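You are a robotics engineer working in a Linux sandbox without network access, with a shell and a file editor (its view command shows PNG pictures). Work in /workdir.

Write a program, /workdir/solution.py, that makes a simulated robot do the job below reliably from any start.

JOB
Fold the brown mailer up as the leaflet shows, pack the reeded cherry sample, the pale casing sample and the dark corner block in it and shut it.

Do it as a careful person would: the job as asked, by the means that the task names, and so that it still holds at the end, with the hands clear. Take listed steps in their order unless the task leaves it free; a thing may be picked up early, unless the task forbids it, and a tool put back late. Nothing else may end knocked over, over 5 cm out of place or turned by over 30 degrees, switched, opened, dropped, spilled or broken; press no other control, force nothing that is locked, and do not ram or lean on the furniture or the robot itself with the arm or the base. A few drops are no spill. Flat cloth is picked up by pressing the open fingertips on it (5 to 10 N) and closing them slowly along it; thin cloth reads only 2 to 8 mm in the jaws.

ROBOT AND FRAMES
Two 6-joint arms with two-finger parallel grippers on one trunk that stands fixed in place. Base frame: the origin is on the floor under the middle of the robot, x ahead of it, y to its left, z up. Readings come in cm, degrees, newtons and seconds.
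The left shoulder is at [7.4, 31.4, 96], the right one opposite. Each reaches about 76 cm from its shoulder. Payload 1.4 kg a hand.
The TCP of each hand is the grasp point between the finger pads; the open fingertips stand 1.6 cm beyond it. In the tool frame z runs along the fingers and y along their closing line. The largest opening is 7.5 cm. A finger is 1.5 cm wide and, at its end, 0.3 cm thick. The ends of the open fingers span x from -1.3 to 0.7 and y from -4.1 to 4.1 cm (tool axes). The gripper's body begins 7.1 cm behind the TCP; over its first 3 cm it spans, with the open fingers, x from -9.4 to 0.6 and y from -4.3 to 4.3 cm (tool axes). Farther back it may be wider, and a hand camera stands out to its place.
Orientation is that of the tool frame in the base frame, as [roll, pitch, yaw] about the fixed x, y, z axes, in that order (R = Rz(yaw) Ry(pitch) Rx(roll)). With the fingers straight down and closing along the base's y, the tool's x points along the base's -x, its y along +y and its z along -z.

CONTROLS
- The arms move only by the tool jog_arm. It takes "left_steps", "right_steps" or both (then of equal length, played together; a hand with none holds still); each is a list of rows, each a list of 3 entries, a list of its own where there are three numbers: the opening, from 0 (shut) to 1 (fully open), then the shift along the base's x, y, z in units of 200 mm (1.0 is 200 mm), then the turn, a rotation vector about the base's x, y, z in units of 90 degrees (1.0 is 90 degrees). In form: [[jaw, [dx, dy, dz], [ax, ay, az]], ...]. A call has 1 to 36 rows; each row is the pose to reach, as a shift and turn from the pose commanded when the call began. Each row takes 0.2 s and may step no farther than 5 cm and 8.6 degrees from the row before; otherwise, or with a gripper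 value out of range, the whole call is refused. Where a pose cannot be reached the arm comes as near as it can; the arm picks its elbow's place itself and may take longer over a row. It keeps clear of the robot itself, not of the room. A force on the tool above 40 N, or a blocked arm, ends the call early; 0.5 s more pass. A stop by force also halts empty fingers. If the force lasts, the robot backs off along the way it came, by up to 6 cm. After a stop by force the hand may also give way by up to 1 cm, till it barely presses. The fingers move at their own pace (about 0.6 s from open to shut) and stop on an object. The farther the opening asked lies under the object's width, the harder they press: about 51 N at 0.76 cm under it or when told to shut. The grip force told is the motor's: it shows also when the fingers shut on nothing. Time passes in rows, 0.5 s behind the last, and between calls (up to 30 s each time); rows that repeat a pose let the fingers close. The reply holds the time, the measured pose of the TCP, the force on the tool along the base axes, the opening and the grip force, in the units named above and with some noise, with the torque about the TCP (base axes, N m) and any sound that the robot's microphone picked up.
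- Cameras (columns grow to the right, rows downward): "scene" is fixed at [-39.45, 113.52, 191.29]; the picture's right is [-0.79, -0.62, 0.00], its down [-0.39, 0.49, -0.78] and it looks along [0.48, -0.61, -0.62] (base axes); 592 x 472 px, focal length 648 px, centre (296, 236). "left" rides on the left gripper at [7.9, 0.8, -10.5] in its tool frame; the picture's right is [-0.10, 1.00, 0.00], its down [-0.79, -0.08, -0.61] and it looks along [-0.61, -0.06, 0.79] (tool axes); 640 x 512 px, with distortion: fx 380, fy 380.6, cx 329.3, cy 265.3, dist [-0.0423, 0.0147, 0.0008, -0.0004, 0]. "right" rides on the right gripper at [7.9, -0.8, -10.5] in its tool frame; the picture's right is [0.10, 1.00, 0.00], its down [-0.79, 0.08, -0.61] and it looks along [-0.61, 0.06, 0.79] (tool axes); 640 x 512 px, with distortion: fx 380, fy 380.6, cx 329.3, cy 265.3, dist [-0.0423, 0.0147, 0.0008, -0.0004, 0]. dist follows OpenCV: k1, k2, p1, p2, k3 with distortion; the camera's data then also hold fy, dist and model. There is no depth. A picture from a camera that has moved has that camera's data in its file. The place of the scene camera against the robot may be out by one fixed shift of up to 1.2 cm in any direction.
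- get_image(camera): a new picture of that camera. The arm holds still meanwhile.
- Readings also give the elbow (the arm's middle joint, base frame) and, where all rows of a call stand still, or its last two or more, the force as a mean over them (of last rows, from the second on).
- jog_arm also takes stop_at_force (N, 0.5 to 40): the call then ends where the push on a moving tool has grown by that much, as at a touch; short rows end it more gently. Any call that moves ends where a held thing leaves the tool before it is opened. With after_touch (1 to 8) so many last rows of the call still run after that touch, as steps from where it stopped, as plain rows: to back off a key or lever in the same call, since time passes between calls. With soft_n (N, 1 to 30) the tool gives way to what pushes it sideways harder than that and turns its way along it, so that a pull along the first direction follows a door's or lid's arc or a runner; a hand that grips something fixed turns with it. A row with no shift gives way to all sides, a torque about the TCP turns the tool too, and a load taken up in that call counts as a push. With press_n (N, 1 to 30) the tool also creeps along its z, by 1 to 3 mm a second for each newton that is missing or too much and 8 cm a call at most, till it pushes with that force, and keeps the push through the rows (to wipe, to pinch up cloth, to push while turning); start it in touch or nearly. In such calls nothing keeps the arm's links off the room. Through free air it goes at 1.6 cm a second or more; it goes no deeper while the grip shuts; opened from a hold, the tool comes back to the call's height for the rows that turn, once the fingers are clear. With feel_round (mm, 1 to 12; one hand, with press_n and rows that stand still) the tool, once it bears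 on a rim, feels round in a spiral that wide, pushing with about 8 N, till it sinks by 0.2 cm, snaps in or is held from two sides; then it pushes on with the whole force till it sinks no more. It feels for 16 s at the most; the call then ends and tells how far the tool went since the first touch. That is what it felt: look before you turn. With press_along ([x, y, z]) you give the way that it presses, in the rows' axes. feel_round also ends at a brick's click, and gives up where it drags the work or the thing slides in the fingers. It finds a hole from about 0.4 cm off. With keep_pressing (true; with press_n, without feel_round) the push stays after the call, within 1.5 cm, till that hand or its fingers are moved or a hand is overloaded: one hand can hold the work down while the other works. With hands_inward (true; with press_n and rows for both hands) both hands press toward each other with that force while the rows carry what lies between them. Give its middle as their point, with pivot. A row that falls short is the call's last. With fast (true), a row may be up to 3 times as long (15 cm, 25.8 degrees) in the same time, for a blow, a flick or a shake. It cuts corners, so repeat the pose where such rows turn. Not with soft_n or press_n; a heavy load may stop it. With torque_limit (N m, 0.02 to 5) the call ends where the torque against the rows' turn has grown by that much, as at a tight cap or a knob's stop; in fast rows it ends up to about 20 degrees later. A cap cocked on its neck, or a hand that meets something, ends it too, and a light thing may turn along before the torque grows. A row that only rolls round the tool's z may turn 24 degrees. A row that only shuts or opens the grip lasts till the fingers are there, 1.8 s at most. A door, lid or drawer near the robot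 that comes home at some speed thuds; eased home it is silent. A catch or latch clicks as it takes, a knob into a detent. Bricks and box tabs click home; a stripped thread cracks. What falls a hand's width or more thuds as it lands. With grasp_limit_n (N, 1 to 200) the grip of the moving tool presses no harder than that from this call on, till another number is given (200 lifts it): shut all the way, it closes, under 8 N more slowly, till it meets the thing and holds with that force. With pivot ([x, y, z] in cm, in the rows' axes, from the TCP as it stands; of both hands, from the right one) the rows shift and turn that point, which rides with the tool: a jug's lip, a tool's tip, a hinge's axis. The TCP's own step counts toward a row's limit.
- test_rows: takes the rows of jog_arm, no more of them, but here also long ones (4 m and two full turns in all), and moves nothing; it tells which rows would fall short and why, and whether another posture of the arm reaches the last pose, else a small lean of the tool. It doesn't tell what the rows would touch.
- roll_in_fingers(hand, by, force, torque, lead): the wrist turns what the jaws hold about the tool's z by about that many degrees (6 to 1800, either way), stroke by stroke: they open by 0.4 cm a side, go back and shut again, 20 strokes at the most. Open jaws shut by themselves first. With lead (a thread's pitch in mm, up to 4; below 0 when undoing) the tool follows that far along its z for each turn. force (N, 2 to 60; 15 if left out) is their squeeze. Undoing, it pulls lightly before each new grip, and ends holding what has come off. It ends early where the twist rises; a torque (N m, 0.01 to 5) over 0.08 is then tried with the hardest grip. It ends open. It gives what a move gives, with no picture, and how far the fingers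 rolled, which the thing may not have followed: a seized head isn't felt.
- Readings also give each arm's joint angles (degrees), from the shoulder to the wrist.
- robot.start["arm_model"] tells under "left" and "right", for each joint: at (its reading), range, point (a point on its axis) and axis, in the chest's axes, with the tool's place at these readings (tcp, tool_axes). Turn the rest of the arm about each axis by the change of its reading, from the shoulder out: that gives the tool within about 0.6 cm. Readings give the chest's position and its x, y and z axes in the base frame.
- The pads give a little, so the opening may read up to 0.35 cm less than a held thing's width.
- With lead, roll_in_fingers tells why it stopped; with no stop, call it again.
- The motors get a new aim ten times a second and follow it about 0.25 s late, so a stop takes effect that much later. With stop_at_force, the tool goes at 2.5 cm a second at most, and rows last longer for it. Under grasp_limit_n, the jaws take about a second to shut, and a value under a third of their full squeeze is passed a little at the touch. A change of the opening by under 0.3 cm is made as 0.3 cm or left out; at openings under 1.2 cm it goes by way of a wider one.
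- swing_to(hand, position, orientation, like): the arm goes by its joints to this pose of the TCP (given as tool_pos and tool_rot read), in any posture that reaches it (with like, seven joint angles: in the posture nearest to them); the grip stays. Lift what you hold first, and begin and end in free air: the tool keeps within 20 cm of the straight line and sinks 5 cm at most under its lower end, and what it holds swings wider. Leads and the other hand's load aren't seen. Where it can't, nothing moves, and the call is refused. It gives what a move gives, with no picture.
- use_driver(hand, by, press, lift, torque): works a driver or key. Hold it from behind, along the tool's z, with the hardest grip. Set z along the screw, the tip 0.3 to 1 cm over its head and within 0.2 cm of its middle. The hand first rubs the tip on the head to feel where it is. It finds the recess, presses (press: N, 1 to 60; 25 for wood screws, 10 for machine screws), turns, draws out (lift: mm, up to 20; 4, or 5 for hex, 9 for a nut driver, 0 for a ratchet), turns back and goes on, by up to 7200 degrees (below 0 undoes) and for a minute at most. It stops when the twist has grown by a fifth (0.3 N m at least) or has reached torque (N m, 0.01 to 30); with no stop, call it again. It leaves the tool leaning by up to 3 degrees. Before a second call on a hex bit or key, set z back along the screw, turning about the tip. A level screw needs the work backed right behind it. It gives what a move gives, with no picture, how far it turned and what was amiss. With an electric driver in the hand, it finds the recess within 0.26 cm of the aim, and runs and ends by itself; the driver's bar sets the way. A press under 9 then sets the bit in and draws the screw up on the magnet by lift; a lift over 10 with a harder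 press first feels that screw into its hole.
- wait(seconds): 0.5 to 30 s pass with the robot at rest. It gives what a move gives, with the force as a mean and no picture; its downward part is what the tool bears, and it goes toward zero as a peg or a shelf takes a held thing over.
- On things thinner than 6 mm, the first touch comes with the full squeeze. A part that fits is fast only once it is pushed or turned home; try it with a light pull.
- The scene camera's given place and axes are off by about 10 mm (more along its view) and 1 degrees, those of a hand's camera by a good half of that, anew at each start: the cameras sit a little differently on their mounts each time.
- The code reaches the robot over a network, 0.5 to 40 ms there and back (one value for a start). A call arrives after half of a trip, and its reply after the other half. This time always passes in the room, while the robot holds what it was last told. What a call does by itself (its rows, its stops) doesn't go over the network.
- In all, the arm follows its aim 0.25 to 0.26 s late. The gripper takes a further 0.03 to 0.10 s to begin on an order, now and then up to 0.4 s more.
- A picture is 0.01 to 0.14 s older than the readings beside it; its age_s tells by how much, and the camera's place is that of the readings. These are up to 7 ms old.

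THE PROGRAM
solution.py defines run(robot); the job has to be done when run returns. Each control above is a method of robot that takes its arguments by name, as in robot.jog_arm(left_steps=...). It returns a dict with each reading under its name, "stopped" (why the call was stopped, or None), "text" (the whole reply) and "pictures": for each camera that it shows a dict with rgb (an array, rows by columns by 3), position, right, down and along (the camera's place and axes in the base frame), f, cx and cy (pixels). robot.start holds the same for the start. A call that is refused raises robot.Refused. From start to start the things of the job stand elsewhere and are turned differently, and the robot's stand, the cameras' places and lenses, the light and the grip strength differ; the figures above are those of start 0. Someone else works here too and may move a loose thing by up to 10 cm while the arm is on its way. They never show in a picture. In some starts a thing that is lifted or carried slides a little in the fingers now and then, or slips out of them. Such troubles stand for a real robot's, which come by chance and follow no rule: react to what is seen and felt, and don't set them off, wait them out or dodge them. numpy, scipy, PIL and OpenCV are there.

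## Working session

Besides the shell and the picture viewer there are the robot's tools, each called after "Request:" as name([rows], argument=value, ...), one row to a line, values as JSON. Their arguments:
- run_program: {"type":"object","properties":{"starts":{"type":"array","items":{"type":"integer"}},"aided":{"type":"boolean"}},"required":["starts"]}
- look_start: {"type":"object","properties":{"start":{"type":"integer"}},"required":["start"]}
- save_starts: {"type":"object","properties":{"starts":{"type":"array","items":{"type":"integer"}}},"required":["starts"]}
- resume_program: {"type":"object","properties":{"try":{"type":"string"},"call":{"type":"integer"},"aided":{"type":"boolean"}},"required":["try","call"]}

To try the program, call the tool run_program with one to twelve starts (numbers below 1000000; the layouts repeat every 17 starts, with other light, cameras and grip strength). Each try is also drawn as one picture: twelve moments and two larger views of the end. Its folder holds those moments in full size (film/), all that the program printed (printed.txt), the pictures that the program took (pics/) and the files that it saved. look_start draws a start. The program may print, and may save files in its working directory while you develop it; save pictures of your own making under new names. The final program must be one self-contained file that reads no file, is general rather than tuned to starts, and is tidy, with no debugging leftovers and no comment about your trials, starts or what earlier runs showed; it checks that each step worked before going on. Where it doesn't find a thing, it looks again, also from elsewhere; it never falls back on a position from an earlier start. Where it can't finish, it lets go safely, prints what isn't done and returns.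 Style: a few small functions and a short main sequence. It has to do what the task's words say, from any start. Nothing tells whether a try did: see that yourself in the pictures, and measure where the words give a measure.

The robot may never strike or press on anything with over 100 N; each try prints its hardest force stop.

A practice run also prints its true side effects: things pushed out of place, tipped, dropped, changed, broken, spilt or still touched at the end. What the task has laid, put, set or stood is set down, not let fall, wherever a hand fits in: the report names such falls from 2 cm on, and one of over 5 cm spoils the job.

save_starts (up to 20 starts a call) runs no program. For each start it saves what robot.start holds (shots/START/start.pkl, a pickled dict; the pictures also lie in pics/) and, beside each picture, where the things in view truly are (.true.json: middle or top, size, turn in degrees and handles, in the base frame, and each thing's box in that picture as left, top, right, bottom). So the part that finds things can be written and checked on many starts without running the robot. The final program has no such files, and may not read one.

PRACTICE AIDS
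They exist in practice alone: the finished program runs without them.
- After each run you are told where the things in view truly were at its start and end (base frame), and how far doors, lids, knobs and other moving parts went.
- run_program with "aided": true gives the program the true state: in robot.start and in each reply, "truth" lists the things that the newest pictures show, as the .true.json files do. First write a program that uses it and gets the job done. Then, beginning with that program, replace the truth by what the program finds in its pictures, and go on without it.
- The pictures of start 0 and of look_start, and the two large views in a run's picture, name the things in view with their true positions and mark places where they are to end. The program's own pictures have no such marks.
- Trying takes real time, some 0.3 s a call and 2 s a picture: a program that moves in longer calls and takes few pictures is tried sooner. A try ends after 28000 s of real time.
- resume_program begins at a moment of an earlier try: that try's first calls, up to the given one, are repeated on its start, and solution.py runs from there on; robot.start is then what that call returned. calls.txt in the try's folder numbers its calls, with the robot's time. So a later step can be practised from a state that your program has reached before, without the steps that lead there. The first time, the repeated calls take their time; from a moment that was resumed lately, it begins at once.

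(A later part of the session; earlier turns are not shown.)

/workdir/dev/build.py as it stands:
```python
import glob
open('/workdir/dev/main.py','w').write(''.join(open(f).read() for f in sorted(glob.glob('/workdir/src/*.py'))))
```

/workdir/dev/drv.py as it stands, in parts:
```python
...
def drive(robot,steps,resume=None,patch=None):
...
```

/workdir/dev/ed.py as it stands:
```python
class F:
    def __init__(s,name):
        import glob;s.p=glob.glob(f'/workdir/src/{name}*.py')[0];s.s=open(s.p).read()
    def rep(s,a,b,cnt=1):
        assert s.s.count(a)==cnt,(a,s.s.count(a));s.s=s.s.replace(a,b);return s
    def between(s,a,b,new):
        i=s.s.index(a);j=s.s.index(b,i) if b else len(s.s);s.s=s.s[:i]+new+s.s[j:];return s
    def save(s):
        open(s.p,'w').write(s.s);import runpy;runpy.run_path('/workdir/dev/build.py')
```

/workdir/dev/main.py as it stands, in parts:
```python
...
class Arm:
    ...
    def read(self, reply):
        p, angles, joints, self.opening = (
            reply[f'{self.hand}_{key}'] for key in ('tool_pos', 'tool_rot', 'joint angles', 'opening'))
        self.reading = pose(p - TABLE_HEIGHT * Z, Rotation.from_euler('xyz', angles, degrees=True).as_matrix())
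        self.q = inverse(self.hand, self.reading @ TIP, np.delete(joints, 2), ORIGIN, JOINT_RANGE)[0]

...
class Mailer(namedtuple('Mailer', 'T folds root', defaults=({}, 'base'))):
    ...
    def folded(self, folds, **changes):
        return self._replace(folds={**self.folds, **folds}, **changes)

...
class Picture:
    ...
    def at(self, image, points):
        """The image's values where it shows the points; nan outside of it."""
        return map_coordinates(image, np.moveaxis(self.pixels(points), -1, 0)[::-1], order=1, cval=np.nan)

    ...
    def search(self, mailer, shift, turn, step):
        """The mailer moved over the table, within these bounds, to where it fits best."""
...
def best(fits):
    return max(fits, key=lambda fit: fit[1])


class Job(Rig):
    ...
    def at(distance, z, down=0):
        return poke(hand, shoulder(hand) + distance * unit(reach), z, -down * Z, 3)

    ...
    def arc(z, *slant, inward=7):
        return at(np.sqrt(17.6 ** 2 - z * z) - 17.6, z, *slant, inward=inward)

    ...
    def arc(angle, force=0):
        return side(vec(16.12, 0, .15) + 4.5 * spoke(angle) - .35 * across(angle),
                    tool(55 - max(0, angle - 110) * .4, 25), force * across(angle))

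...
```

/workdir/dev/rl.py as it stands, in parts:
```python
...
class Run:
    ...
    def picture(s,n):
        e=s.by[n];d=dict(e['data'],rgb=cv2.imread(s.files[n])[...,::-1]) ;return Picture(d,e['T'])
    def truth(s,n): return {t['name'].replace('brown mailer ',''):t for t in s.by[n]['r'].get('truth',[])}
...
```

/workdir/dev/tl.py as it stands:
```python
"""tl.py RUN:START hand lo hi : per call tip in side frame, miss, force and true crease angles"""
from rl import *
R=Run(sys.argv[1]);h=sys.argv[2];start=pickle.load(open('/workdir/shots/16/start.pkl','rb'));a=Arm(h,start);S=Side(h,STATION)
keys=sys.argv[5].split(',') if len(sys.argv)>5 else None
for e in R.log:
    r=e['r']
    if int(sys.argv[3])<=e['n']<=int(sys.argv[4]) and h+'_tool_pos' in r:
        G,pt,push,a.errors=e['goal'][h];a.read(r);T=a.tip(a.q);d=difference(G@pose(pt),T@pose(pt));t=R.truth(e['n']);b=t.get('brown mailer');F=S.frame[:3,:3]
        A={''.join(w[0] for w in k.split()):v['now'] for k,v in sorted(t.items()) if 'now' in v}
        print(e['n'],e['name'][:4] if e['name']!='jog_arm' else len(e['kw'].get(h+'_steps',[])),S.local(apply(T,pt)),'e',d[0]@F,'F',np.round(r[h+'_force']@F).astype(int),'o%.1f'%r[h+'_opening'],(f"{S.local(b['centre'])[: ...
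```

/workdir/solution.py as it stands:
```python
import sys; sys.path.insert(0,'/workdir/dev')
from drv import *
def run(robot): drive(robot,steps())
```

```bash
cd /workdir && cat > dev/lidstat.py <<'EOF'
from rl import *
for key in sys.argv[1:]:
    R=Run(key);m={};last={}
    for e in R.log:
        for k,v in R.truth(e['n']).items():
            if 'now' in v: m[k]=max(m.get(k,0),v['now']);last[k]=v['now']
    txt=open(R.d+'/log.txt').read()
    print(key,'lifts failed',txt.count('lift_edge False'),'tuck max %.0f'%m['tuck flap'],'wing max %.0f %.0f'%(m['left lid wing'],m['right lid wing']),'lid',last['lid'])
EOF
python dev/lidstat.py 94:1 102:9 102:11 102:12 102:13 103:10 103:15 103:16 103:3 104:0 104:15 104:16 105:15 105:16 105:19 105:3 106:3 106:16 106:23 106:24; python dev/tl.py 106:24 right 143 192 fw | cut -c1-150
```

```text
94:1 lifts failed 1 tuck max 129 wing max 148 154 lid 91.5
102:9 lifts failed 1 tuck max 129 wing max 154 149 lid 91.5
102:11 lifts failed 1 tuck max 129 wing max 147 148 lid 91.5
102:12 lifts failed 1 tuck max 130 wing max 145 155 lid 91.5
102:13 lifts failed 1 tuck max 128 wing max 154 158 lid 91.5
103:10 lifts failed 1 tuck max 125 wing max 152 154 lid 91.5
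103:15 lifts failed 1 tuck max 95 wing max 151 149 lid 39.4
103:16 lifts failed 1 tuck max 129 wing max 157 153 lid 82.9
103:3 lifts failed 1 tuck max 0 wing max 0 4 lid -1.4
104:0 lifts failed 1 tuck max 125 wing max 151 153 lid 91.5
104:15 lifts failed 1 tuck max 135 wing max 152 156 lid 77.2
104:16 lifts failed 1 tuck max 137 wing max 157 147 lid 84.3
105:15 lifts failed 1 tuck max 125 wing max 150 156 lid 91.5
105:16 lifts failed 1 tuck max 133 wing max 152 154 lid 83.1
105:19 lifts failed 1 tuck max 124 wing max 151 158 lid 91.5
105:3 lifts failed 1 tuck max 2 wing max 8 0 lid -4.6
106:3 lifts failed 1 tuck max 126 wing max 150 152 lid 91.5
106:16 lifts failed 1 tuck max 129 wing max 157 154 lid 91.5
106:23 lifts failed 1 tuck max 133 wing max 143 149 lid 91.5
106:24 lifts failed 5 tuck max 138 wing max 150 152 lid 87.8
143 0 [ 38.1 -15.2  23.3] e [-0.  -0.1  0.1] F [ 0  0 -2] o0.0 [ 9.3 -2.9] 0 t0 fw=-0  
144 0 [ 38.1 -15.2  23.4] e [-0.  -0.1  0.1] F [-1  0 -2] o0.0 [ 9.4 -2.9] 0 t0 fw=-0  
145 8 [23.4 -4.6 17.3] e [ 0.  -0.1  0. ] F [ 2 -5 -1] o7.5 [ 9.4 -2.9] 0 t0 fw=-0  
147 18 [22.9 -1.7  1. ] e [ 0.1 -0.1  0. ] F [0 0 1] o6.9 [ 9.4 -2.9] 0 t0 fw=-0  
148 5 [22.8 -1.8  0. ] e [-0.  -0.1  0.4] F [1 0 7] o6.9 [ 9.4 -2.9] 0 t0 fw=-0  
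149 9 [21.8 -1.8  0.2] e [-0.  -0.1  0.4] F [10 -2  4] o6.9 [ 9.4 -2.9] 0 t0 fw=-0  
150 8 [21.8 -1.8  0.6] e [ 0.1 -0.1 -0.1] F [ 8 -1 -2] o6.9 [ 9.4 -2.9] 0 t1 fw=1  
151 19 [20.4 -2.2  3.6] e [-1.1 -0.5  0.4] F [ 0  2 -3] o6.9 [ 9.4 -2.9] 0 t0 fw=0  
153 4 [22.8 -1.8  6. ] e [-0.  -0.2  0. ] F [ 1 -1 -3] o6.9 [ 9.4 -2.9] 0 t0 fw=0  
154 8 [22.8 -1.9  0.9] e [ 0.  -0.2 -0.1] F [ 2 -3  2] o6.9 [ 9.4 -2.9] 0 t0 fw=0  
155 5 [22.8 -1.7  0.1] e [ 0.1 -0.1  0.5] F [ 1 -1  6] o6.9 [ 9.4 -2.9] 0 t0 fw=0  
156 9 [21.8 -1.8  0.2] e [-0.  -0.1  0.4] F [10 -3  3] o6.9 [ 9.4 -2.8] 0 t0 fw=-0  
157 7 [21.8 -1.8  0.7] e [ 0.  -0.1 -0. ] F [ 9 -1 -2] o6.9 [ 9.4 -2.8] 0 t1 fw=1  
158 19 [20.4 -2.3  3.6] e [-1.1 -0.6  0.4] F [ 2  1 -2] o6.9 [ 9.4 -2.8] 0 t0 fw=0  
160 4 [22.8 -1.8  6. ] e [ 0.1 -0.1  0. ] F [ 1  1 -3] o6.9 [ 9.4 -2.8] 0 t0 fw=0  
161 12 [23.6 -4.9 17.2] e [ 0.1 -0.2 -0.1] F [ 1 -5 -2] o7.5 [ 9.4 -2.8] 0 t0 fw=0  
163 18 [22.9 -1.7  0.9] e [ 0.1 -0.  -0.1] F [ 0 -2  2] o6.9 [ 9.4 -2.8] 0 t0 fw=0  
164 5 [22.9 -1.8  0. ] e [ 0.1 -0.1  0.4] F [ 2 -1  5] o6.9 [ 9.4 -2.8] 0 t0 fw=0  
165 9 [21.8 -1.7  0.2] e [-0.1 -0.   0.4] F [11 -2  4] o6.9 [ 9.4 -2.8] 0 t0 fw=-0  
166 8 [21.8 -1.7  0.8] e [-0.   0.   0.1] F [ 7  1 -3] o6.9 [ 9.4 -2.8] 0 t1 fw=1  
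167 19 [20.4 -2.3  3.6] e [-1.2 -0.6  0.4] F [ 0  2 -3] o6.9 [ 9.4 -2.8] 0 t0 fw=0  
169 4 [22.8 -1.9  6.1] e [-0.  -0.2  0.1] F [ 0  0 -3] o6.9 [ 9.4 -2.8] 0 t0 fw=0  
170 8 [22.8 -1.8  1.1] e [ 0.  -0.1  0.1] F [1 0 3] o6.9 [ 9.4 -2.8] 0 t0 fw=0  
171 5 [22.9 -1.8  0.1] e [ 0.1 -0.1  0.5] F [ 1 -1  6] o6.9 [ 9.4 -2.8] 0 t0 fw=0  
172 9 [21.8 -1.8  0.2] e [-0.1 -0.2  0.3] F [10 -4  3] o6.9 [ 9.4 -2.8] 0 t0 fw=0  
173 7 [21.8 -1.8  0.7] e [-0.  -0.1 -0. ] F [ 9  0 -1] o6.9 [ 9.4 -2.8] 0 t2 fw=1  
174 19 [22.5 -2.   2.7] e [ 0.9 -0.3 -0.5] F [11  0 -2] o6.9 [ 9.3 -2.8] 0 t9 fw=4  
176 4 [22.8 -1.8  6.1] e [-0.  -0.1  0.1] F [ 1 -2 -1] o6.9 [ 9.4 -2.8] 0 t0 fw=1  
177 12 [23.6 -4.9 17.2] e [ 0.1 -0.2 -0.2] F [ 0 -4  0] o7.5 [ 9.4 -2.8] 0 t0 fw=1  
179 18 [23.  -1.8  1. ] e [ 0.1 -0.1 -0. ] F [0 2 2] o6.9 [ 9.4 -2.8] 0 t0 fw=1  
180 5 [22.9 -1.7  0.1] e [ 0.  -0.   0.5] F [0 0 6] o6.9 [ 9.4 -2.8] 0 t0 fw=1  
181 9 [21.8 -1.8  0.2] e [-0.1 -0.2  0.3] F [10 -4  5] o6.9 [ 9.4 -2.8] 0 t0 fw=1  
182 7 [21.8 -1.8  0.7] e [-0.1 -0.2 -0. ] F [ 8 -1 -2] o6.9 [ 9.4 -2.8] 0 t2 fw=1  
183 19 [22.5 -2.   2.8] e [ 1.  -0.4 -0.4] F [10  0 -3] o6.9 [ 9.3 -2.8] 0 t9 fw=4  
185 4 [22.7 -1.8  6.1] e [-0.1 -0.2  0.1] F [ 1  0 -2] o6.9 [ 9.4 -2.8] 0 t0 fw=1  
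186 8 [22.7 -1.9  1.1] e [-0.1 -0.2  0.1] F [0 1 2] o6.9 [ 9.4 -2.8] 0 t0 fw=1  
187 5 [22.9 -2.   0.1] e [ 0.1 -0.3  0.5] F [ 2 -2  7] o6.9 [ 9.4 -2.8] 0 t0 fw=1  
188 9 [21.7 -1.9  0.2] e [-0.1 -0.2  0.4] F [10 -4  4] o6.9 [ 9.4 -2.8] 0 t0 fw=0  
189 7 [21.8 -1.8  0.7] e [-0.  -0.2  0. ] F [ 8  1 -2] o6.9 [ 9.4 -2.8] 0 t2 fw=0  
190 19 [22.5 -2.1  2.7] e [ 0.9 -0.4 -0.5] F [ 9 -1 -1] o6.9 [ 9.3 -2.8] 0 t10 fw=4  
192 6 [21.6 -9.1  3.7] e [ 1.2 -0.2 -0.6] F [ 5  2 -2] o6.9 [ 9.3 -2.8] 0 t12 fw=4  
```

```bash
cd /workdir && cat > dev/liftstat.py <<'EOF'
from rl import *
import re
for key in sys.argv[1:]:
    R=Run(key);txt=open(R.d+'/log.txt').read();out=[]
    for n,ok in re.findall(r'#(\d+) t\d+ done lift_edge (\w+)',txt):
        m=max(k for k in R.files if k<=int(n));t=R.truth(m);F=[x for x in R.fits if x[0]==m]
        b=t.get('brown mailer');b0=R.truth(m-2).get('brown mailer')
        out.append(f"{m} {ok[0]} t{b0['tilt'] if b0 else '?'}>{b['tilt'] if b else '?'} "+'/'.join('%.2f(%.0f,%.0f)'%(x[4][1],x[4][0].folds['back'],x[4][0].folds['front']) for x in F))
    print(key,' | '.join(out))
EOF
python dev/liftstat.py 94:1 102:9 102:11 102:12 102:13 103:10 103:15 103:16 103:3 104:0 104:15 104:16 105:15 105:16 105:19 105:3 106:3 106:16 106:23 106:24; python dev/rl.py 4 .5 106:24 152o 175o 184o 191o 106:16 148o 155o
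```

```text
94:1 144 F t2>0 0.85(1,2)/0.63(2,-2) | 151 T t2>9 0.64(8,-4)/0.93(14,-11)
102:9 130 F t2>0 0.76(0,1)/0.73(1,1) | 137 T t2>9 0.73(7,-6)/0.98(16,-15)
102:11 127 F t2>0 0.83(0,2)/0.62(2,-3) | 134 T t3>10 0.62(10,-13)/0.87(6,14)
102:12 144 F t1>0 0.84(-1,7)/0.56(3,-2) | 151 T t2>10 0.88(5,8)/0.97(16,-12)
102:13 123 F t1>0 0.83(1,2)/0.62(4,-5) | 130 T t2>9 0.75(8,-8)/0.97(16,-14)
103:10 155 F t1>0 0.79(-0,3)/0.57(2,-0) | 162 T t2>9 0.68(3,7)/0.85(9,6)
103:15 176 F t1>0 0.83(1,0)/0.65(6,-11) | 183 T t1>10 0.80(8,-6)/0.88(17,-15)
103:16 147 F t1>0 0.86(2,-3)/0.72(4,-8) | 154 T t2>9 0.77(10,-16)/0.88(4,19)
103:3 178 F t2>0 0.82(1,1)/0.69(2,-2) | 185 T t2>10 0.76(10,-13)/0.85(7,13)
104:0 141 F t1>0 0.79(0,1)/0.54(2,-2) | 148 T t1>9 0.78(6,-3)/0.88(14,-14)
104:15 181 F t1>0 0.80(1,1)/0.55(8,-13) | 188 T t2>10 0.80(10,-9)/0.88(15,-14)
104:16 153 F t1>0 0.85(1,0)/0.80(-0,5) | 160 T t2>10 0.74(10,-13)/0.85(5,17)
105:15 169 F t1>0 0.87(1,-2)/0.60(7,-13) | 176 T t1>9 0.79(9,-9)/0.90(17,-16)
105:16 146 F t1>0 0.83(1,-1)/0.76(2,-3) | 153 T t2>10 0.74(10,-15)/0.85(5,18)
105:19 143 F t2>0 0.83(0,4)/0.68(2,1) | 150 T t1>9 0.90(8,6)/0.95(12,-8)
105:3 164 F t2>0 0.78(1,1)/0.65(1,-1) | 171 T t2>10 0.74(9,-12)/0.85(7,13)
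106:3 185 F t2>0 0.78(0,2)/0.75(2,-2) | 192 T t3>10 0.72(10,-13)/0.90(7,13)
106:16 148 F t1>0 0.83(1,-3)/0.72(5,-11) | 155 T t2>10 0.74(11,-18)/0.90(18,-20)
106:23 145 F t2>0 0.86(1,1)/0.75(2,-3) | 152 T t2>9 0.93(8,11)/0.93(16,-13)
106:24 152 F t1>0 0.82(-0,6)/0.60(4,-2) | 159 F t1>0 0.83(-0,5)/0.60(3,-1) | 168 F t1>0 0.82(-0,6)/0.73(1,4) | 175 F t2>9 0.97(12,0)/0.93(11,0) | 184 F t2>9 0.97(12,0)/0.93(11,-0) | 191 T t2>10 0.93(11,0)/0.93(12,-0)
6
```

View /workdir/tmp/m.png

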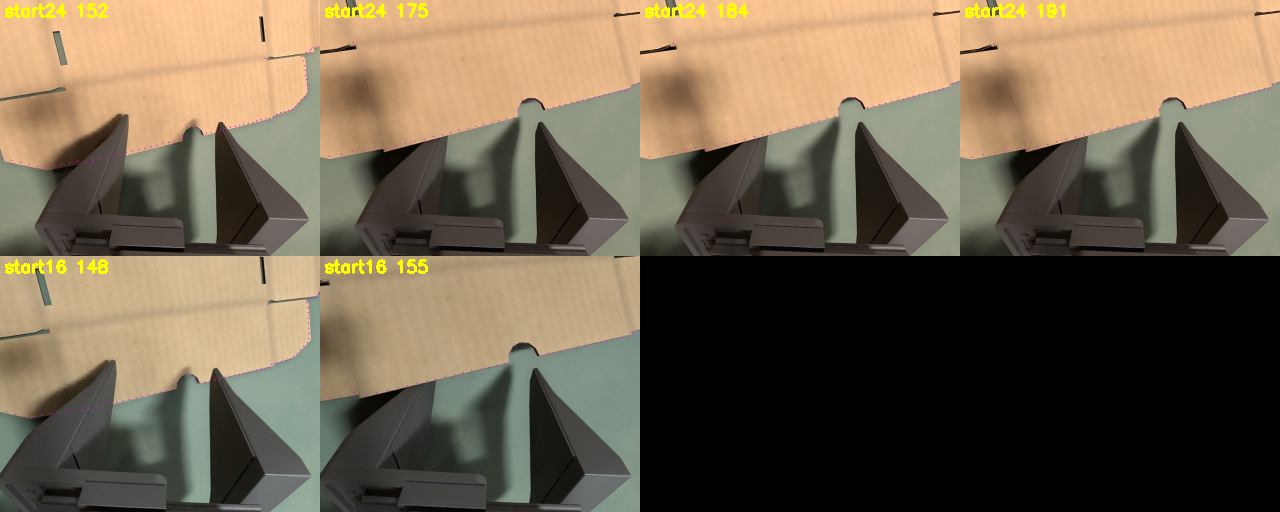

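```bash
cd /workdir && cat > dev/entry.py <<'EOF'
from rl import *
import re
for key in sys.argv[1:]:
    R=Run(key);txt=open(R.d+'/log.txt').read();n0=int(re.search(r'#(\d+) t\d+ done crease_tuck True',txt).group(1));out=[]
    for e in R.log:
        t=R.truth(e['n'])
        if e['n']>n0 and 'lid' in t and 'tuck flap' in t and t['tuck flap']['now']>80: out.append('%.0f/%.0f'%(t['lid']['now'],t['tuck flap']['now']))
        if 'lid' in t and t['lid']['now']>76: break
    print(key,' '.join(out))
EOF
python dev/entry.py 94:1 102:9 102:11 102:12 102:13 103:10 103:16 104:0 104:15 104:16 105:15 105:16 105:19 106:3 106:16 106:23 106:24
```

```text
94:1 9/82 11/87 11/88 6/100 4/112 5/121 18/120 18/120 16/122 16/121 15/121 24/126 26/127 29/129 29/129 30/128 43/129 54/128 63/127 65/105 66/105 92/88
102:9 9/94 10/103 11/111 11/113 11/118 5/126 11/129 11/128 11/128 19/129 20/129 20/129 33/129 34/128 34/128 51/129 73/118 78/100
102:11 10/88 8/102 8/104 8/109 8/113 6/122 12/128 12/128 11/128 20/129 20/128 20/128 33/128 34/128 36/127 53/125 73/115 78/100
102:12 10/93 10/100 11/105 11/110 10/112 6/124 13/128 12/128 12/127 22/129 22/128 22/128 26/130 34/128 36/128 37/128 56/125 57/124 57/124 73/117 80/98
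102:13 10/94 10/100 10/106 11/109 11/112 8/123 12/128 12/127 12/127 22/128 22/128 22/127 35/127 36/127 52/127 73/118 78/99
103:10 10/93 7/113 7/114 7/114 6/113 5/119 11/122 12/122 12/122 22/125 22/124 22/124 36/123 37/122 41/119 61/116 60/116 60/116 60/115 72/110 71/110 80/98
103:16 10/91 9/99 10/108 9/110 9/112 7/122 11/128 12/127 12/127 22/129 22/129 22/128 34/129 35/129 50/129 73/122 73/122 73/122 78/100
104:0 6/101 7/112 7/112 7/114 5/122 13/125 13/125 13/124 25/125 25/125 25/124 38/124 40/124 59/121 59/121 59/121 75/112 81/98
104:15 10/90 11/99 11/106 12/112 12/119 5/131 11/133 11/133 9/132 17/134 17/134 17/133 30/134 31/134 31/134 49/135 64/132 64/132 68/131 74/102 78/99
104:16 12/86 12/91 6/117 3/116 3/116 4/128 12/130 8/134 8/133 18/135 18/135 31/135 32/135 46/137 46/137 47/137 61/135 62/137 63/136 65/105 83/96
105:15 9/95 9/104 10/114 6/124 12/124 13/123 23/125 23/125 24/124 36/124 37/124 39/122 56/121 76/111 76/111 80/99
105:16 12/82 8/101 7/118 7/123 4/123 4/130 11/131 11/131 10/131 18/133 19/132 19/132 32/132 32/132 33/132 50/133 65/130 70/128 73/102 84/94
105:19 7/100 7/108 7/110 6/115 5/123 12/124 12/123 12/123 23/124 23/124 23/124 36/123 37/123 41/120 59/116 59/116 59/116 71/112 71/112 71/112 80/98
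106:3 9/96 4/115 4/116 2/117 2/117 2/125 13/125 13/125 13/124 24/126 25/125 25/125 29/126 39/124 41/123 61/119 61/119 61/119 71/112 82/97
106:16 12/85 10/95 9/120 7/122 6/122 4/127 13/128 13/128 13/128 22/129 22/128 23/128 35/128 36/128 37/128 54/127 74/113 74/113 80/98
106:23 10/91 6/111 6/111 6/111 6/114 5/122 7/132 7/131 8/131 17/133 18/133 18/132 18/132 31/132 30/133 31/133 33/133 49/133 67/130 76/101 92/88
106:24 9/96 10/105 11/112 11/115 11/117 6/133 12/135 11/135 10/135 17/136 17/136 17/136 30/137 31/138 44/138 46/138 59/137 65/134 67/133 67/105 92/88
```

```bash
cd /workdir && python - <<'EOF'
import sys;sys.path.insert(0,'dev')
from ed import F
F('d').rep("""    flat, raised = (picture.fit(job.mailer.folded({'back': angle}, root='back'), ('back', 'front'), (), (.7, .4))[1]
                    for angle in (0, 10))
    if flat > raised:
""","""    folds = best(picture.fit(job.mailer.folded({'back': angle}, root='back'), ('back', 'front'), (), (.7, .4))
                 for angle in (0, 10))[0].folds
    if 17.6 * sin(folds['back']) + 6.3 * sin(folds['front']) < 2:
""").rep("def arc(z, *slant, inward=7):","def arc(z, *slant, inward=9):").rep("for force in (4, 8, 8)]","for force in (5, 11, 11)]").rep("at(0, floor, inward=7, down=.5), at(0, .7, inward=7)","at(0, floor, inward=10, down=.5), at(0, .7, inward=10)").save()
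F('e').rep("(118 - tuck) / 3","(115 - tuck) / 3").rep("(60, 75, 90, 105, 115)]","(60, 75, 90, 103, 112)]").rep("at(start + 3, 118)","at(start + 3, 115)").rep("at(lid, 118, force","at(lid, 115, force").save()
EOF
cat dev/res.sh; dev/res.sh 106_start24/make_room fold_back_wall fold_back_wall; cat solution.py
```

```text
#!/bin/bash
# res.sh CHECKPOINT FIRST [LAST] : writes a resuming solution.py
L=${3:+,\'$3\'}
cat > /workdir/solution.py <<EOF
import sys; sys.path.insert(0,'/workdir/dev')
from drv import *
def run(robot): drive(robot,steps('$2'$L),resume='$1')
EOF
import sys; sys.path.insert(0,'/workdir/dev')
from drv import *
def run(robot): drive(robot,steps('fold_back_wall','fold_back_wall'),resume='106_start24/make_room')
```

Request:
resume_program(try="106_start24", call=142, aided=true)

```text
start 24: the program ran to its end; ended at 372 s after 63 calls; force stops 0; side effects: none; picture: runs/107_start24/film.png
truly, at the start (base frame, cm): brown mailer middle [33.4, -26.9, 74.1], turned 76.0 degrees; reeded cherry sample middle [41.4, 9.1, 74.9], turned 55.0 degrees; brown mailer inside top [33.0, -26.8, 74.3], turned 76.0 degrees; pale casing sample middle [40.8, 23.7, 74.9], turned -86.0 degrees; dark corner block middle [49.0, -46.8, 74.9], turned -77.0 degrees; brown mailer back wall middle [24.9, -24.8, 74.1], turned to -0.0 degrees (shut 90.0, open 0.0); brown mailer left back ear middle [22.1, -36.5, 74.1], turned to 0.0 degrees (shut 90.0, open 0.0); brown mailer left outer wall middle [30.3, -39.5, 74.1], turned to -0.0 degrees (shut 90.0, open 0.0); brown mailer lid middle [16.5, -22.7, 74.1], turned to -0.0 degrees (shut 90.0, open 0.0); brown mailer front wall middle [41.9, -29.0, 74.1], turned to 0.0 degrees (shut 90.0, open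 0.0); brown mailer right back ear middle [27.9, -13.2, 74.1], turned to 0.0 degrees (shut 90.0, open 0.0); brown mailer right outer wall middle [36.6, -14.3, 74.1], turned to -0.0 degrees (shut 90.0, open 0.0); brown mailer left wall top middle [29.4, -42.9, 74.1], turned to 0.0 degrees (shut 90.0, open 0.0); brown mailer left lid wing middle [13.8, -33.4, 74.1], turned to 0.0 degrees (shut 90.0, open 0.0); brown mailer left front ear middle [38.9, -40.6, 74.1], turned to -0.0 degrees (shut 90.0, open 0.0); brown mailer right lid wing middle [19.1, -12.0, 74.1], turned to 0.0 degrees (shut 90.0, open 0.0)
truly, at the end (base frame, cm): brown mailer middle [40.6, 3.2, 79.8], turned 0.0 degrees; reeded cherry sample middle [56.5, 32.3, 74.9], turned 93.0 degrees; brown mailer inside top [40.6, 3.4, 79.5], turned 0.0 degrees; pale casing sample middle [56.6, 41.2, 74.9], turned -79.0 degrees; dark corner block middle [50.4, -50.0, 74.9], turned -99.0 degrees; brown mailer tuck flap middle [40.7, 24.1, 74.3], turned to 0.2 degrees (shut 90.0, open 0.0); brown mailer left lid wing middle [29.6, 15.9, 74.2], turned to 0.2 degrees (shut 90.0, open 0.0); brown mailer left front ear middle [28.6, 1.9, 88.3], turned to 0.1 degrees (shut 90.0, open 0.0); brown mailer left outer wall middle [27.6, 3.3, 79.8], turned to 1.4 degrees (shut 90.0, open 0.0); brown mailer left wall top middle [24.1, 3.3, 79.8], turned to -0.1 degrees (shut 90.0, open 0.0); brown mailer front wall middle [40.6, 1.8, 88.5], turned to 0.7 degrees (shut 90.0, open 0.0); brown mailer left inner wall middle [20.7, 3.4, 79.7], turned to 0.2 degrees (shut 90.0, open 0.0)
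truly, parts that move: brown mailer back wall turns from 90 (shut) to 0 (open) degrees: -0 at the start, -0 to 161.2 on the way, 80.9 at the end; brown mailer left back ear turns from 90 (shut) to 0 (open) degrees: 0 at the start, -78.7 to 0.3 on the way, -0.1 at the end; brown mailer left outer wall turns from 90 (shut) to 0 (open) degrees: -0 at the start, -0.3 to 4 on the way, 1.4 at the end; brown mailer lid turns from 90 (shut) to 0 (open) degrees: -0 at the start, -0 to 2.7 on the way, 0 at the end; brown mailer front wall turns from 90 (shut) to 0 (open) degrees: 0 at the start, -1.1 to 5.3 on the way, 0.7 at the end; brown mailer right back ear turns from 90 (shut) to 0 (open) degrees: 0 at the start, -78.7 to 0.1 on the way, -1.1 at the end; brown mailer right outer wall turns from 90 (shut) to 0 (open) degrees: -0 at the start, -0 to 2 on the way, 0.7 at the end; brown mailer left wall top turns from 90 (shut) to 0 (open) degrees: 0 at the start, -0.1 to 0 on the way, -0.1 at the end
fold_back_wall 205; real 267 sim 372
```

```bash
cd /workdir && python dev/liftstat.py 107:24; python dev/tl.py 107:24 right 143 180 fw,bw | cut -c1-150
```

```text
107:24 152 F t1>0 0.85(0,3)/0.65(2,1) | 159 F t1>0 0.84(0,3)/0.78(1,3) | 168 F t1>0 0.86(0,3)/0.81(1,2) | 175 T t2>9 0.93(12,0)/0.93(12,-0)
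143 0 [ 38.1 -15.2  23.3] e [-0.  -0.1  0.1] F [-1 -1 -2] o0.0 [ 9.3 -2.9] 0 t0 bw=0 fw=-0  
144 0 [ 38.1 -15.2  23.3] e [ 0.  -0.1  0.1] F [ 0  0 -2] o0.0 [ 9.4 -2.9] 0 t0 bw=-0 fw=-0  
145 8 [23.4 -4.7 17.3] e [ 0.  -0.1  0. ] F [ 1 -1  0] o7.5 [ 9.4 -2.9] 0 t0 bw=-0 fw=-0  
147 18 [22.8 -1.7  1.1] e [ 0.1 -0.   0.1] F [1 0 2] o6.9 [ 9.4 -2.9] 0 t0 bw=-0 fw=-0  
148 5 [22.8 -1.8  0.1] e [ 0.1 -0.1  0.5] F [ 3 -2  6] o6.9 [ 9.4 -2.9] 0 t0 bw=-0 fw=-0  
149 10 [21.6 -1.7  0.2] e [-0.1 -0.   0.4] F [13 -2  2] o6.9 [ 9.3 -2.9] 0 t0 bw=-0 fw=-0  
150 7 [21.6 -1.7  0.7] e [-0.1  0.   0. ] F [11  1 -3] o6.9 [ 9.3 -2.9] 0 t1 bw=1 fw=1  
151 19 [20.3 -2.3  3.6] e [-1.1 -0.6  0.4] F [ 0  1 -4] o6.9 [ 9.3 -2.9] 0 t0 bw=0 fw=0  
153 4 [22.7 -2.   6. ] e [ 0.  -0.3 -0. ] F [ 0 -3 -2] o6.9 [ 9.3 -2.9] 0 t0 bw=0 fw=0  
154 8 [22.7 -1.8  0.9] e [ 0.  -0.1 -0.1] F [2 1 2] o6.9 [ 9.3 -2.9] 0 t0 bw=0 fw=0  
155 5 [22.8 -1.6  0.1] e [0.1 0.1 0.5] F [0 1 6] o6.9 [ 9.3 -2.9] 0 t0 bw=0 fw=0  
156 10 [21.6 -1.7  0.2] e [-0.1  0.   0.4] F [12 -4  4] o6.9 [ 9.3 -2.9] 0 t0 bw=-0 fw=-0  
157 7 [21.6 -1.6  0.9] e [-0.1  0.1  0.2] F [11  1 -2] o6.9 [ 9.3 -2.9] 0 t1 bw=1 fw=2  
158 19 [20.3 -2.3  3.6] e [-1.1 -0.6  0.4] F [ 1  1 -2] o6.9 [ 9.3 -2.9] 0 t0 bw=-0 fw=0  
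160 4 [22.8 -1.8  6.1] e [ 0.1 -0.1  0.1] F [1 0 0] o6.9 [ 9.3 -2.9] 0 t0 bw=-0 fw=0  
161 12 [23.5 -4.9 17.1] e [ 0.1 -0.1 -0.2] F [ 0 -3  0] o7.5 [ 9.3 -2.9] 0 t0 bw=-0 fw=0  
163 18 [22.8 -1.8  1. ] e [ 0.1 -0.  -0. ] F [0 0 1] o6.9 [ 9.3 -2.9] 0 t0 bw=-0 fw=0  
164 5 [22.8 -1.8  0.1] e [ 0.1 -0.   0.5] F [1 1 5] o6.9 [ 9.3 -2.9] 0 t0 bw=-0 fw=0  
165 10 [21.5 -1.8  0.2] e [-0.2 -0.1  0.4] F [12 -1  3] o6.9 [ 9.3 -2.9] 0 t0 bw=-0 fw=-0  
166 7 [21.6 -1.8  0.8] e [-0.2 -0.   0.1] F [11  0 -3] o6.9 [ 9.3 -2.9] 0 t1 bw=1 fw=1  
167 19 [20.3 -2.4  3.6] e [-1.1 -0.6  0.4] F [ 1  1 -2] o6.9 [ 9.3 -2.9] 0 t0 bw=0 fw=1  
169 4 [22.7 -1.9  6.1] e [-0.  -0.2  0.1] F [ 1  0 -2] o6.9 [ 9.3 -2.9] 0 t0 bw=0 fw=1  
170 8 [22.8 -1.8  1.1] e [ 0.1 -0.1  0.1] F [0 0 2] o6.9 [ 9.3 -2.9] 0 t0 bw=0 fw=1  
171 5 [22.8 -1.8  0.1] e [ 0.1 -0.   0.5] F [ 2 -2  6] o6.9 [ 9.3 -2.9] 0 t0 bw=0 fw=1  
172 10 [21.5 -1.9  0.2] e [-0.2 -0.1  0.4] F [14 -2  5] o6.9 [ 9.3 -2.8] 0 t0 bw=0 fw=1  
173 7 [21.5 -1.8  0.8] e [-0.2 -0.1  0.1] F [10  0 -2] o6.9 [ 9.3 -2.8] 0 t2 bw=2 fw=1  
174 19 [22.4 -2.   2.8] e [ 0.9 -0.2 -0.4] F [10  1 -3] o6.9 [ 9.2 -2.8] 0 t9 bw=9 fw=5  
176 6 [21.5 -9.1  3.6] e [ 1.2 -0.1 -0.7] F [ 5  2 -2] o6.9 [ 9.2 -2.8] 0 t11 bw=11 fw=5  
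177 20 [19.7 -5.9  2.1] e [ 0.5 -0.7 -0.5] F [ 0 -4 -1] o5.2 [ 9.2 -2.8] 0 t9 bw=9 fw=3  
178 6 [19.2 -8.5  9.9] e [ 0.5  0.4 -0.1] F [ 3  5 -3] o5.2 [ 8.5 -2.9] 0 t31 bw=31 fw=5  
179 15 [13.1 -7.4  6. ] e [ 0.4 -0.2  0.2] F [ 5 -4  4] o0.2 [ 8.4 -2.8] 0 t31 bw=31 fw=3  
180 0 [12.9 -7.4  6.2] e [ 0.1 -0.1  0.4] F [ 2 -3  4] o0.2 [ 8.1 -2.7] 0 t31 bw=28 fw=3  
```

```bash
cd /workdir; python - <<'EOF'
import sys;sys.path.insert(0,'/workdir/dev')
from rl import *
for key,lo,hi in (('107:24',147,175),('106:16',143,156),('106:3',180,193)):
    R=Run(key)
    for n in range(lo,hi):
        t=R.truth(n)
        if 'front wall' in t and 'back wall' in t: print(key,n,t['back wall']['now'],t['front wall']['now'],end=' | ')
    print()
EOF
```

```text
107:24 147 -0.0 -0.0 | 107:24 148 -0.0 -0.0 | 107:24 149 -0.0 -0.0 | 107:24 150 1.2 0.9 | 107:24 151 0.0 0.4 | 107:24 152 0.0 0.4 | 107:24 153 0.0 0.4 | 107:24 154 0.0 0.4 | 107:24 155 0.0 0.4 | 107:24 156 -0.0 -0.0 | 107:24 157 1.4 1.6 | 107:24 158 -0.0 0.3 | 107:24 159 -0.0 0.3 | 107:24 160 -0.0 0.3 | 107:24 161 -0.0 0.3 | 107:24 162 -0.0 0.3 | 107:24 163 -0.0 0.3 | 107:24 164 -0.0 0.3 | 107:24 165 -0.0 -0.0 | 107:24 166 1.4 0.6 | 107:24 167 0.1 0.7 | 107:24 168 0.1 0.7 | 107:24 169 0.1 0.7 | 107:24 170 0.1 0.7 | 107:24 171 0.1 0.7 | 107:24 172 0.0 0.7 | 107:24 173 1.5 1.3 | 107:24 174 9.1 4.8 | 
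106:16 143 -0.0 -0.0 | 106:16 144 -0.0 -0.0 | 106:16 145 0.0 -0.0 | 106:16 146 1.4 0.3 | 106:16 147 0.0 1.0 | 106:16 148 0.0 1.0 | 106:16 149 0.0 1.0 | 106:16 150 0.0 1.0 | 106:16 151 0.0 1.0 | 106:16 152 -0.0 0.8 | 106:16 153 1.8 0.7 | 106:16 154 9.7 3.7 | 106:16 155 9.7 3.7 | 
106:3 180 -0.0 0.0 | 106:3 181 -0.0 0.0 | 106:3 182 -0.0 -0.0 | 106:3 183 1.6 0.4 | 106:3 184 0.0 1.0 | 106:3 185 0.0 1.0 | 106:3 186 0.0 1.0 | 106:3 187 0.0 1.0 | 106:3 188 0.0 1.0 | 106:3 189 0.0 1.0 | 106:3 190 2.6 1.0 | 106:3 191 9.8 3.9 | 106:3 192 9.8 3.9 | 
```

```bash
cd /workdir && python - <<'EOF'
import sys;sys.path.insert(0,'dev')
from ed import F
F('d').rep("def arc(z, *slant, inward=9):","def arc(z, *slant, inward=7):").rep("for force in (5, 11, 11)]","for force in (4, 8, 8)]").rep("at(0, floor, inward=10, down=.5), at(0, .7, inward=10)","at(0, floor, inward=7, down=.5), at(0, .7, inward=7)").rep("""arc(3.2, 29, 21, -8, inward=2.8), step=.3, turn=4)""","""arc(3.2, 29, 21, -8, inward=2.8), step=.5, turn=7)""").save()
EOF
cat > solution.py <<'EOF'
import sys; sys.path.insert(0,'/workdir/dev')
from drv import *
def run(robot): drive(robot,[('take_base',M.take_base)],resume='106_start24/make_room')
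EOF
```

```text
(no output)
```

Request:
resume_program(try="106_start24", call=142, aided=true)

```text
start 24: the program ran to its end; ended at 281 s after 31 calls; force stops 0; side effects: sample box is still touched; sample box front is still touched; picture: runs/108_start24/film.png
truly, at the start (base frame, cm): brown mailer middle [33.4, -26.9, 74.1], turned 76.0 degrees; reeded cherry sample middle [41.4, 9.1, 74.9], turned 55.0 degrees; brown mailer inside top [33.0, -26.8, 74.3], turned 76.0 degrees; pale casing sample middle [40.8, 23.7, 74.9], turned -86.0 degrees; dark corner block middle [49.0, -46.8, 74.9], turned -77.0 degrees; brown mailer back wall middle [24.9, -24.8, 74.1], turned to -0.0 degrees (shut 90.0, open 0.0); brown mailer left back ear middle [22.1, -36.5, 74.1], turned to 0.0 degrees (shut 90.0, open 0.0); brown mailer left outer wall middle [30.3, -39.5, 74.1], turned to -0.0 degrees (shut 90.0, open 0.0); brown mailer lid middle [16.5, -22.7, 74.1], turned to -0.0 degrees (shut 90.0, open 0.0); brown mailer front wall middle [41.9, -29.0, 74.1], turned to 0.0 degrees (shut 90.0, open 0.0); brown mailer right back ear middle [27.9, -13.2, 74.1], turned to 0.0 degrees (shut 90.0, open 0.0); brown mailer right outer wall middle [36.6, -14.3, 74.1], turned to -0.0 degrees (shut 90.0, open 0.0); brown mailer left wall top middle [29.4, -42.9, 74.1], turned to 0.0 degrees (shut 90.0, open 0.0); brown mailer left lid wing middle [13.8, -33.4, 74.1], turned to 0.0 degrees (shut 90.0, open 0.0); brown mailer left front ear middle [38.9, -40.6, 74.1], turned to -0.0 degrees (shut 90.0, open 0.0); brown mailer right lid wing middle [19.1, -12.0, 74.1], turned to 0.0 degrees (shut 90.0, open 0.0)
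truly, at the end (base frame, cm): brown mailer middle [40.2, -8.1, 77.3], turned 0.0 degrees; reeded cherry sample middle [56.5, 32.3, 74.9], turned 93.0 degrees; brown mailer inside top [40.2, -7.7, 77.2], turned 0.0 degrees; pale casing sample middle [56.6, 41.2, 74.9], turned -79.0 degrees; dark corner block middle [50.4, -50.0, 74.9], turned -99.0 degrees; brown mailer front wall middle [40.2, -15.6, 81.9], turned to 2.8 degrees (shut 90.0, open 0.0); brown mailer left front ear middle [28.2, -15.5, 81.9], turned to 0.1 degrees (shut 90.0, open 0.0); brown mailer left outer wall middle [27.2, -8.1, 77.4], turned to 0.9 degrees (shut 90.0, open 0.0); brown mailer left wall top middle [23.7, -8.1, 77.4], turned to -0.1 degrees (shut 90.0, open 0.0); brown mailer back wall middle [40.1, -0.1, 74.3], turned to 28.4 degrees (shut 90.0, open 0.0); brown mailer left inner wall middle [20.3, -8.1, 77.5], turned to 0.2 degrees (shut 90.0, open 0.0); brown mailer left back ear middle [28.1, -0.3, 74.3], turned to 0.2 degrees (shut 90.0, open 0.0); brown mailer right front ear middle [52.2, -15.4, 81.9], turned to 0.1 degrees (shut 90.0, open 0.0); brown mailer right outer wall middle [53.2, -8.0, 77.4], turned to 0.8 degrees (shut 90.0, open 0.0); brown mailer right wall top middle [56.7, -8.0, 77.4], turned to -0.3 degrees (shut 90.0, open 0.0); brown mailer right back ear middle [52.1, -0.2, 74.3], turned to 0.1 degrees (shut 90.0, open 0.0)
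truly, parts that move: brown mailer back wall turns from 90 (shut) to 0 (open) degrees: -0 at the start, -0 to 30.8 on the way, 28.4 at the end; brown mailer left back ear turns from 90 (shut) to 0 (open) degrees: 0 at the start, 0 to 0.2 on the way, 0.2 at the end; brown mailer left outer wall turns from 90 (shut) to 0 (open) degrees: -0 at the start, -0 to 1.7 on the way, 0.9 at the end; brown mailer lid turns from 90 (shut) to 0 (open) degrees: -0 at the start, -0 to 2.5 on the way, 2.5 at the end; brown mailer front wall turns from 90 (shut) to 0 (open) degrees: 0 at the start, 0 to 4.8 on the way, 2.8 at the end; brown mailer right back ear turns from 90 (shut) to 0 (open) degrees: 0 at the start, 0 to 0.1 on the way, 0.1 at the end; brown mailer right outer wall turns from 90 (shut) to 0 (open) degrees: -0 at the start, -0 to 1.5 on the way, 0.8 at the end; brown mailer left wall top turns from 90 (shut) to 0 (open) degrees: 0 at the start, -0.1 to 0 on the way, -0.1 at the end
take_base 173; real 117 sim 281
```

```bash
cd /workdir && python dev/liftstat.py 108:24; python dev/tl.py 108:24 right 149 180 fw,bw | cut -c1-150 | grep -v "t0 bw"
```

```text
108:24 152 F t1>0 0.82(-0,5)/0.57(3,-1) | 159 F t1>0 0.83(0,5)/0.72(1,4) | 168 T t1>9 0.95(12,0)/0.93(12,-0)
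150 7 [21.7 -1.8  0.7] e [ 0.  -0.1 -0. ] F [ 8  1 -2] o6.9 [ 9.4 -2.9] 0 t1 bw=1 fw=1  
157 7 [21.7 -1.8  0.6] e [ 0.  -0.2 -0.1] F [ 8  0 -2] o6.9 [ 9.3 -2.9] 0 t1 bw=1 fw=0  
166 7 [21.7 -1.9  0.7] e [-0.  -0.1 -0. ] F [ 9  1 -3] o6.9 [ 9.3 -2.9] 0 t1 bw=1 fw=0  
167 11 [22.4 -2.1  2.8] e [ 0.9 -0.3 -0.4] F [10  1 -1] o6.9 [ 9.2 -2.9] 0 t9 bw=9 fw=4  
169 6 [21.4 -9.2  3.8] e [ 1.1 -0.1 -0.5] F [ 6  3 -3] o6.9 [ 9.2 -2.9] 0 t12 bw=12 fw=4  
170 20 [19.7 -6.1  2.1] e [ 0.4 -0.8 -0.5] F [ 0 -4  0] o5.2 [ 9.2 -2.9] 0 t9 bw=9 fw=3  
171 6 [19.2 -8.3  9.8] e [ 0.5  0.6 -0.2] F [ 2  4 -3] o5.2 [ 8.5 -2.9] 0 t31 bw=31 fw=5  
172 15 [13.1 -7.8  5.9] e [ 0.4 -0.5  0.1] F [ 6 -4  6] o0.2 [ 8.4 -2.9] 0 t31 bw=31 fw=3  
173 0 [12.9 -7.7  6.1] e [ 0.1 -0.5  0.4] F [ 2 -1  4] o0.2 [ 8.1 -2.8] 0 t31 bw=28 fw=3  
```

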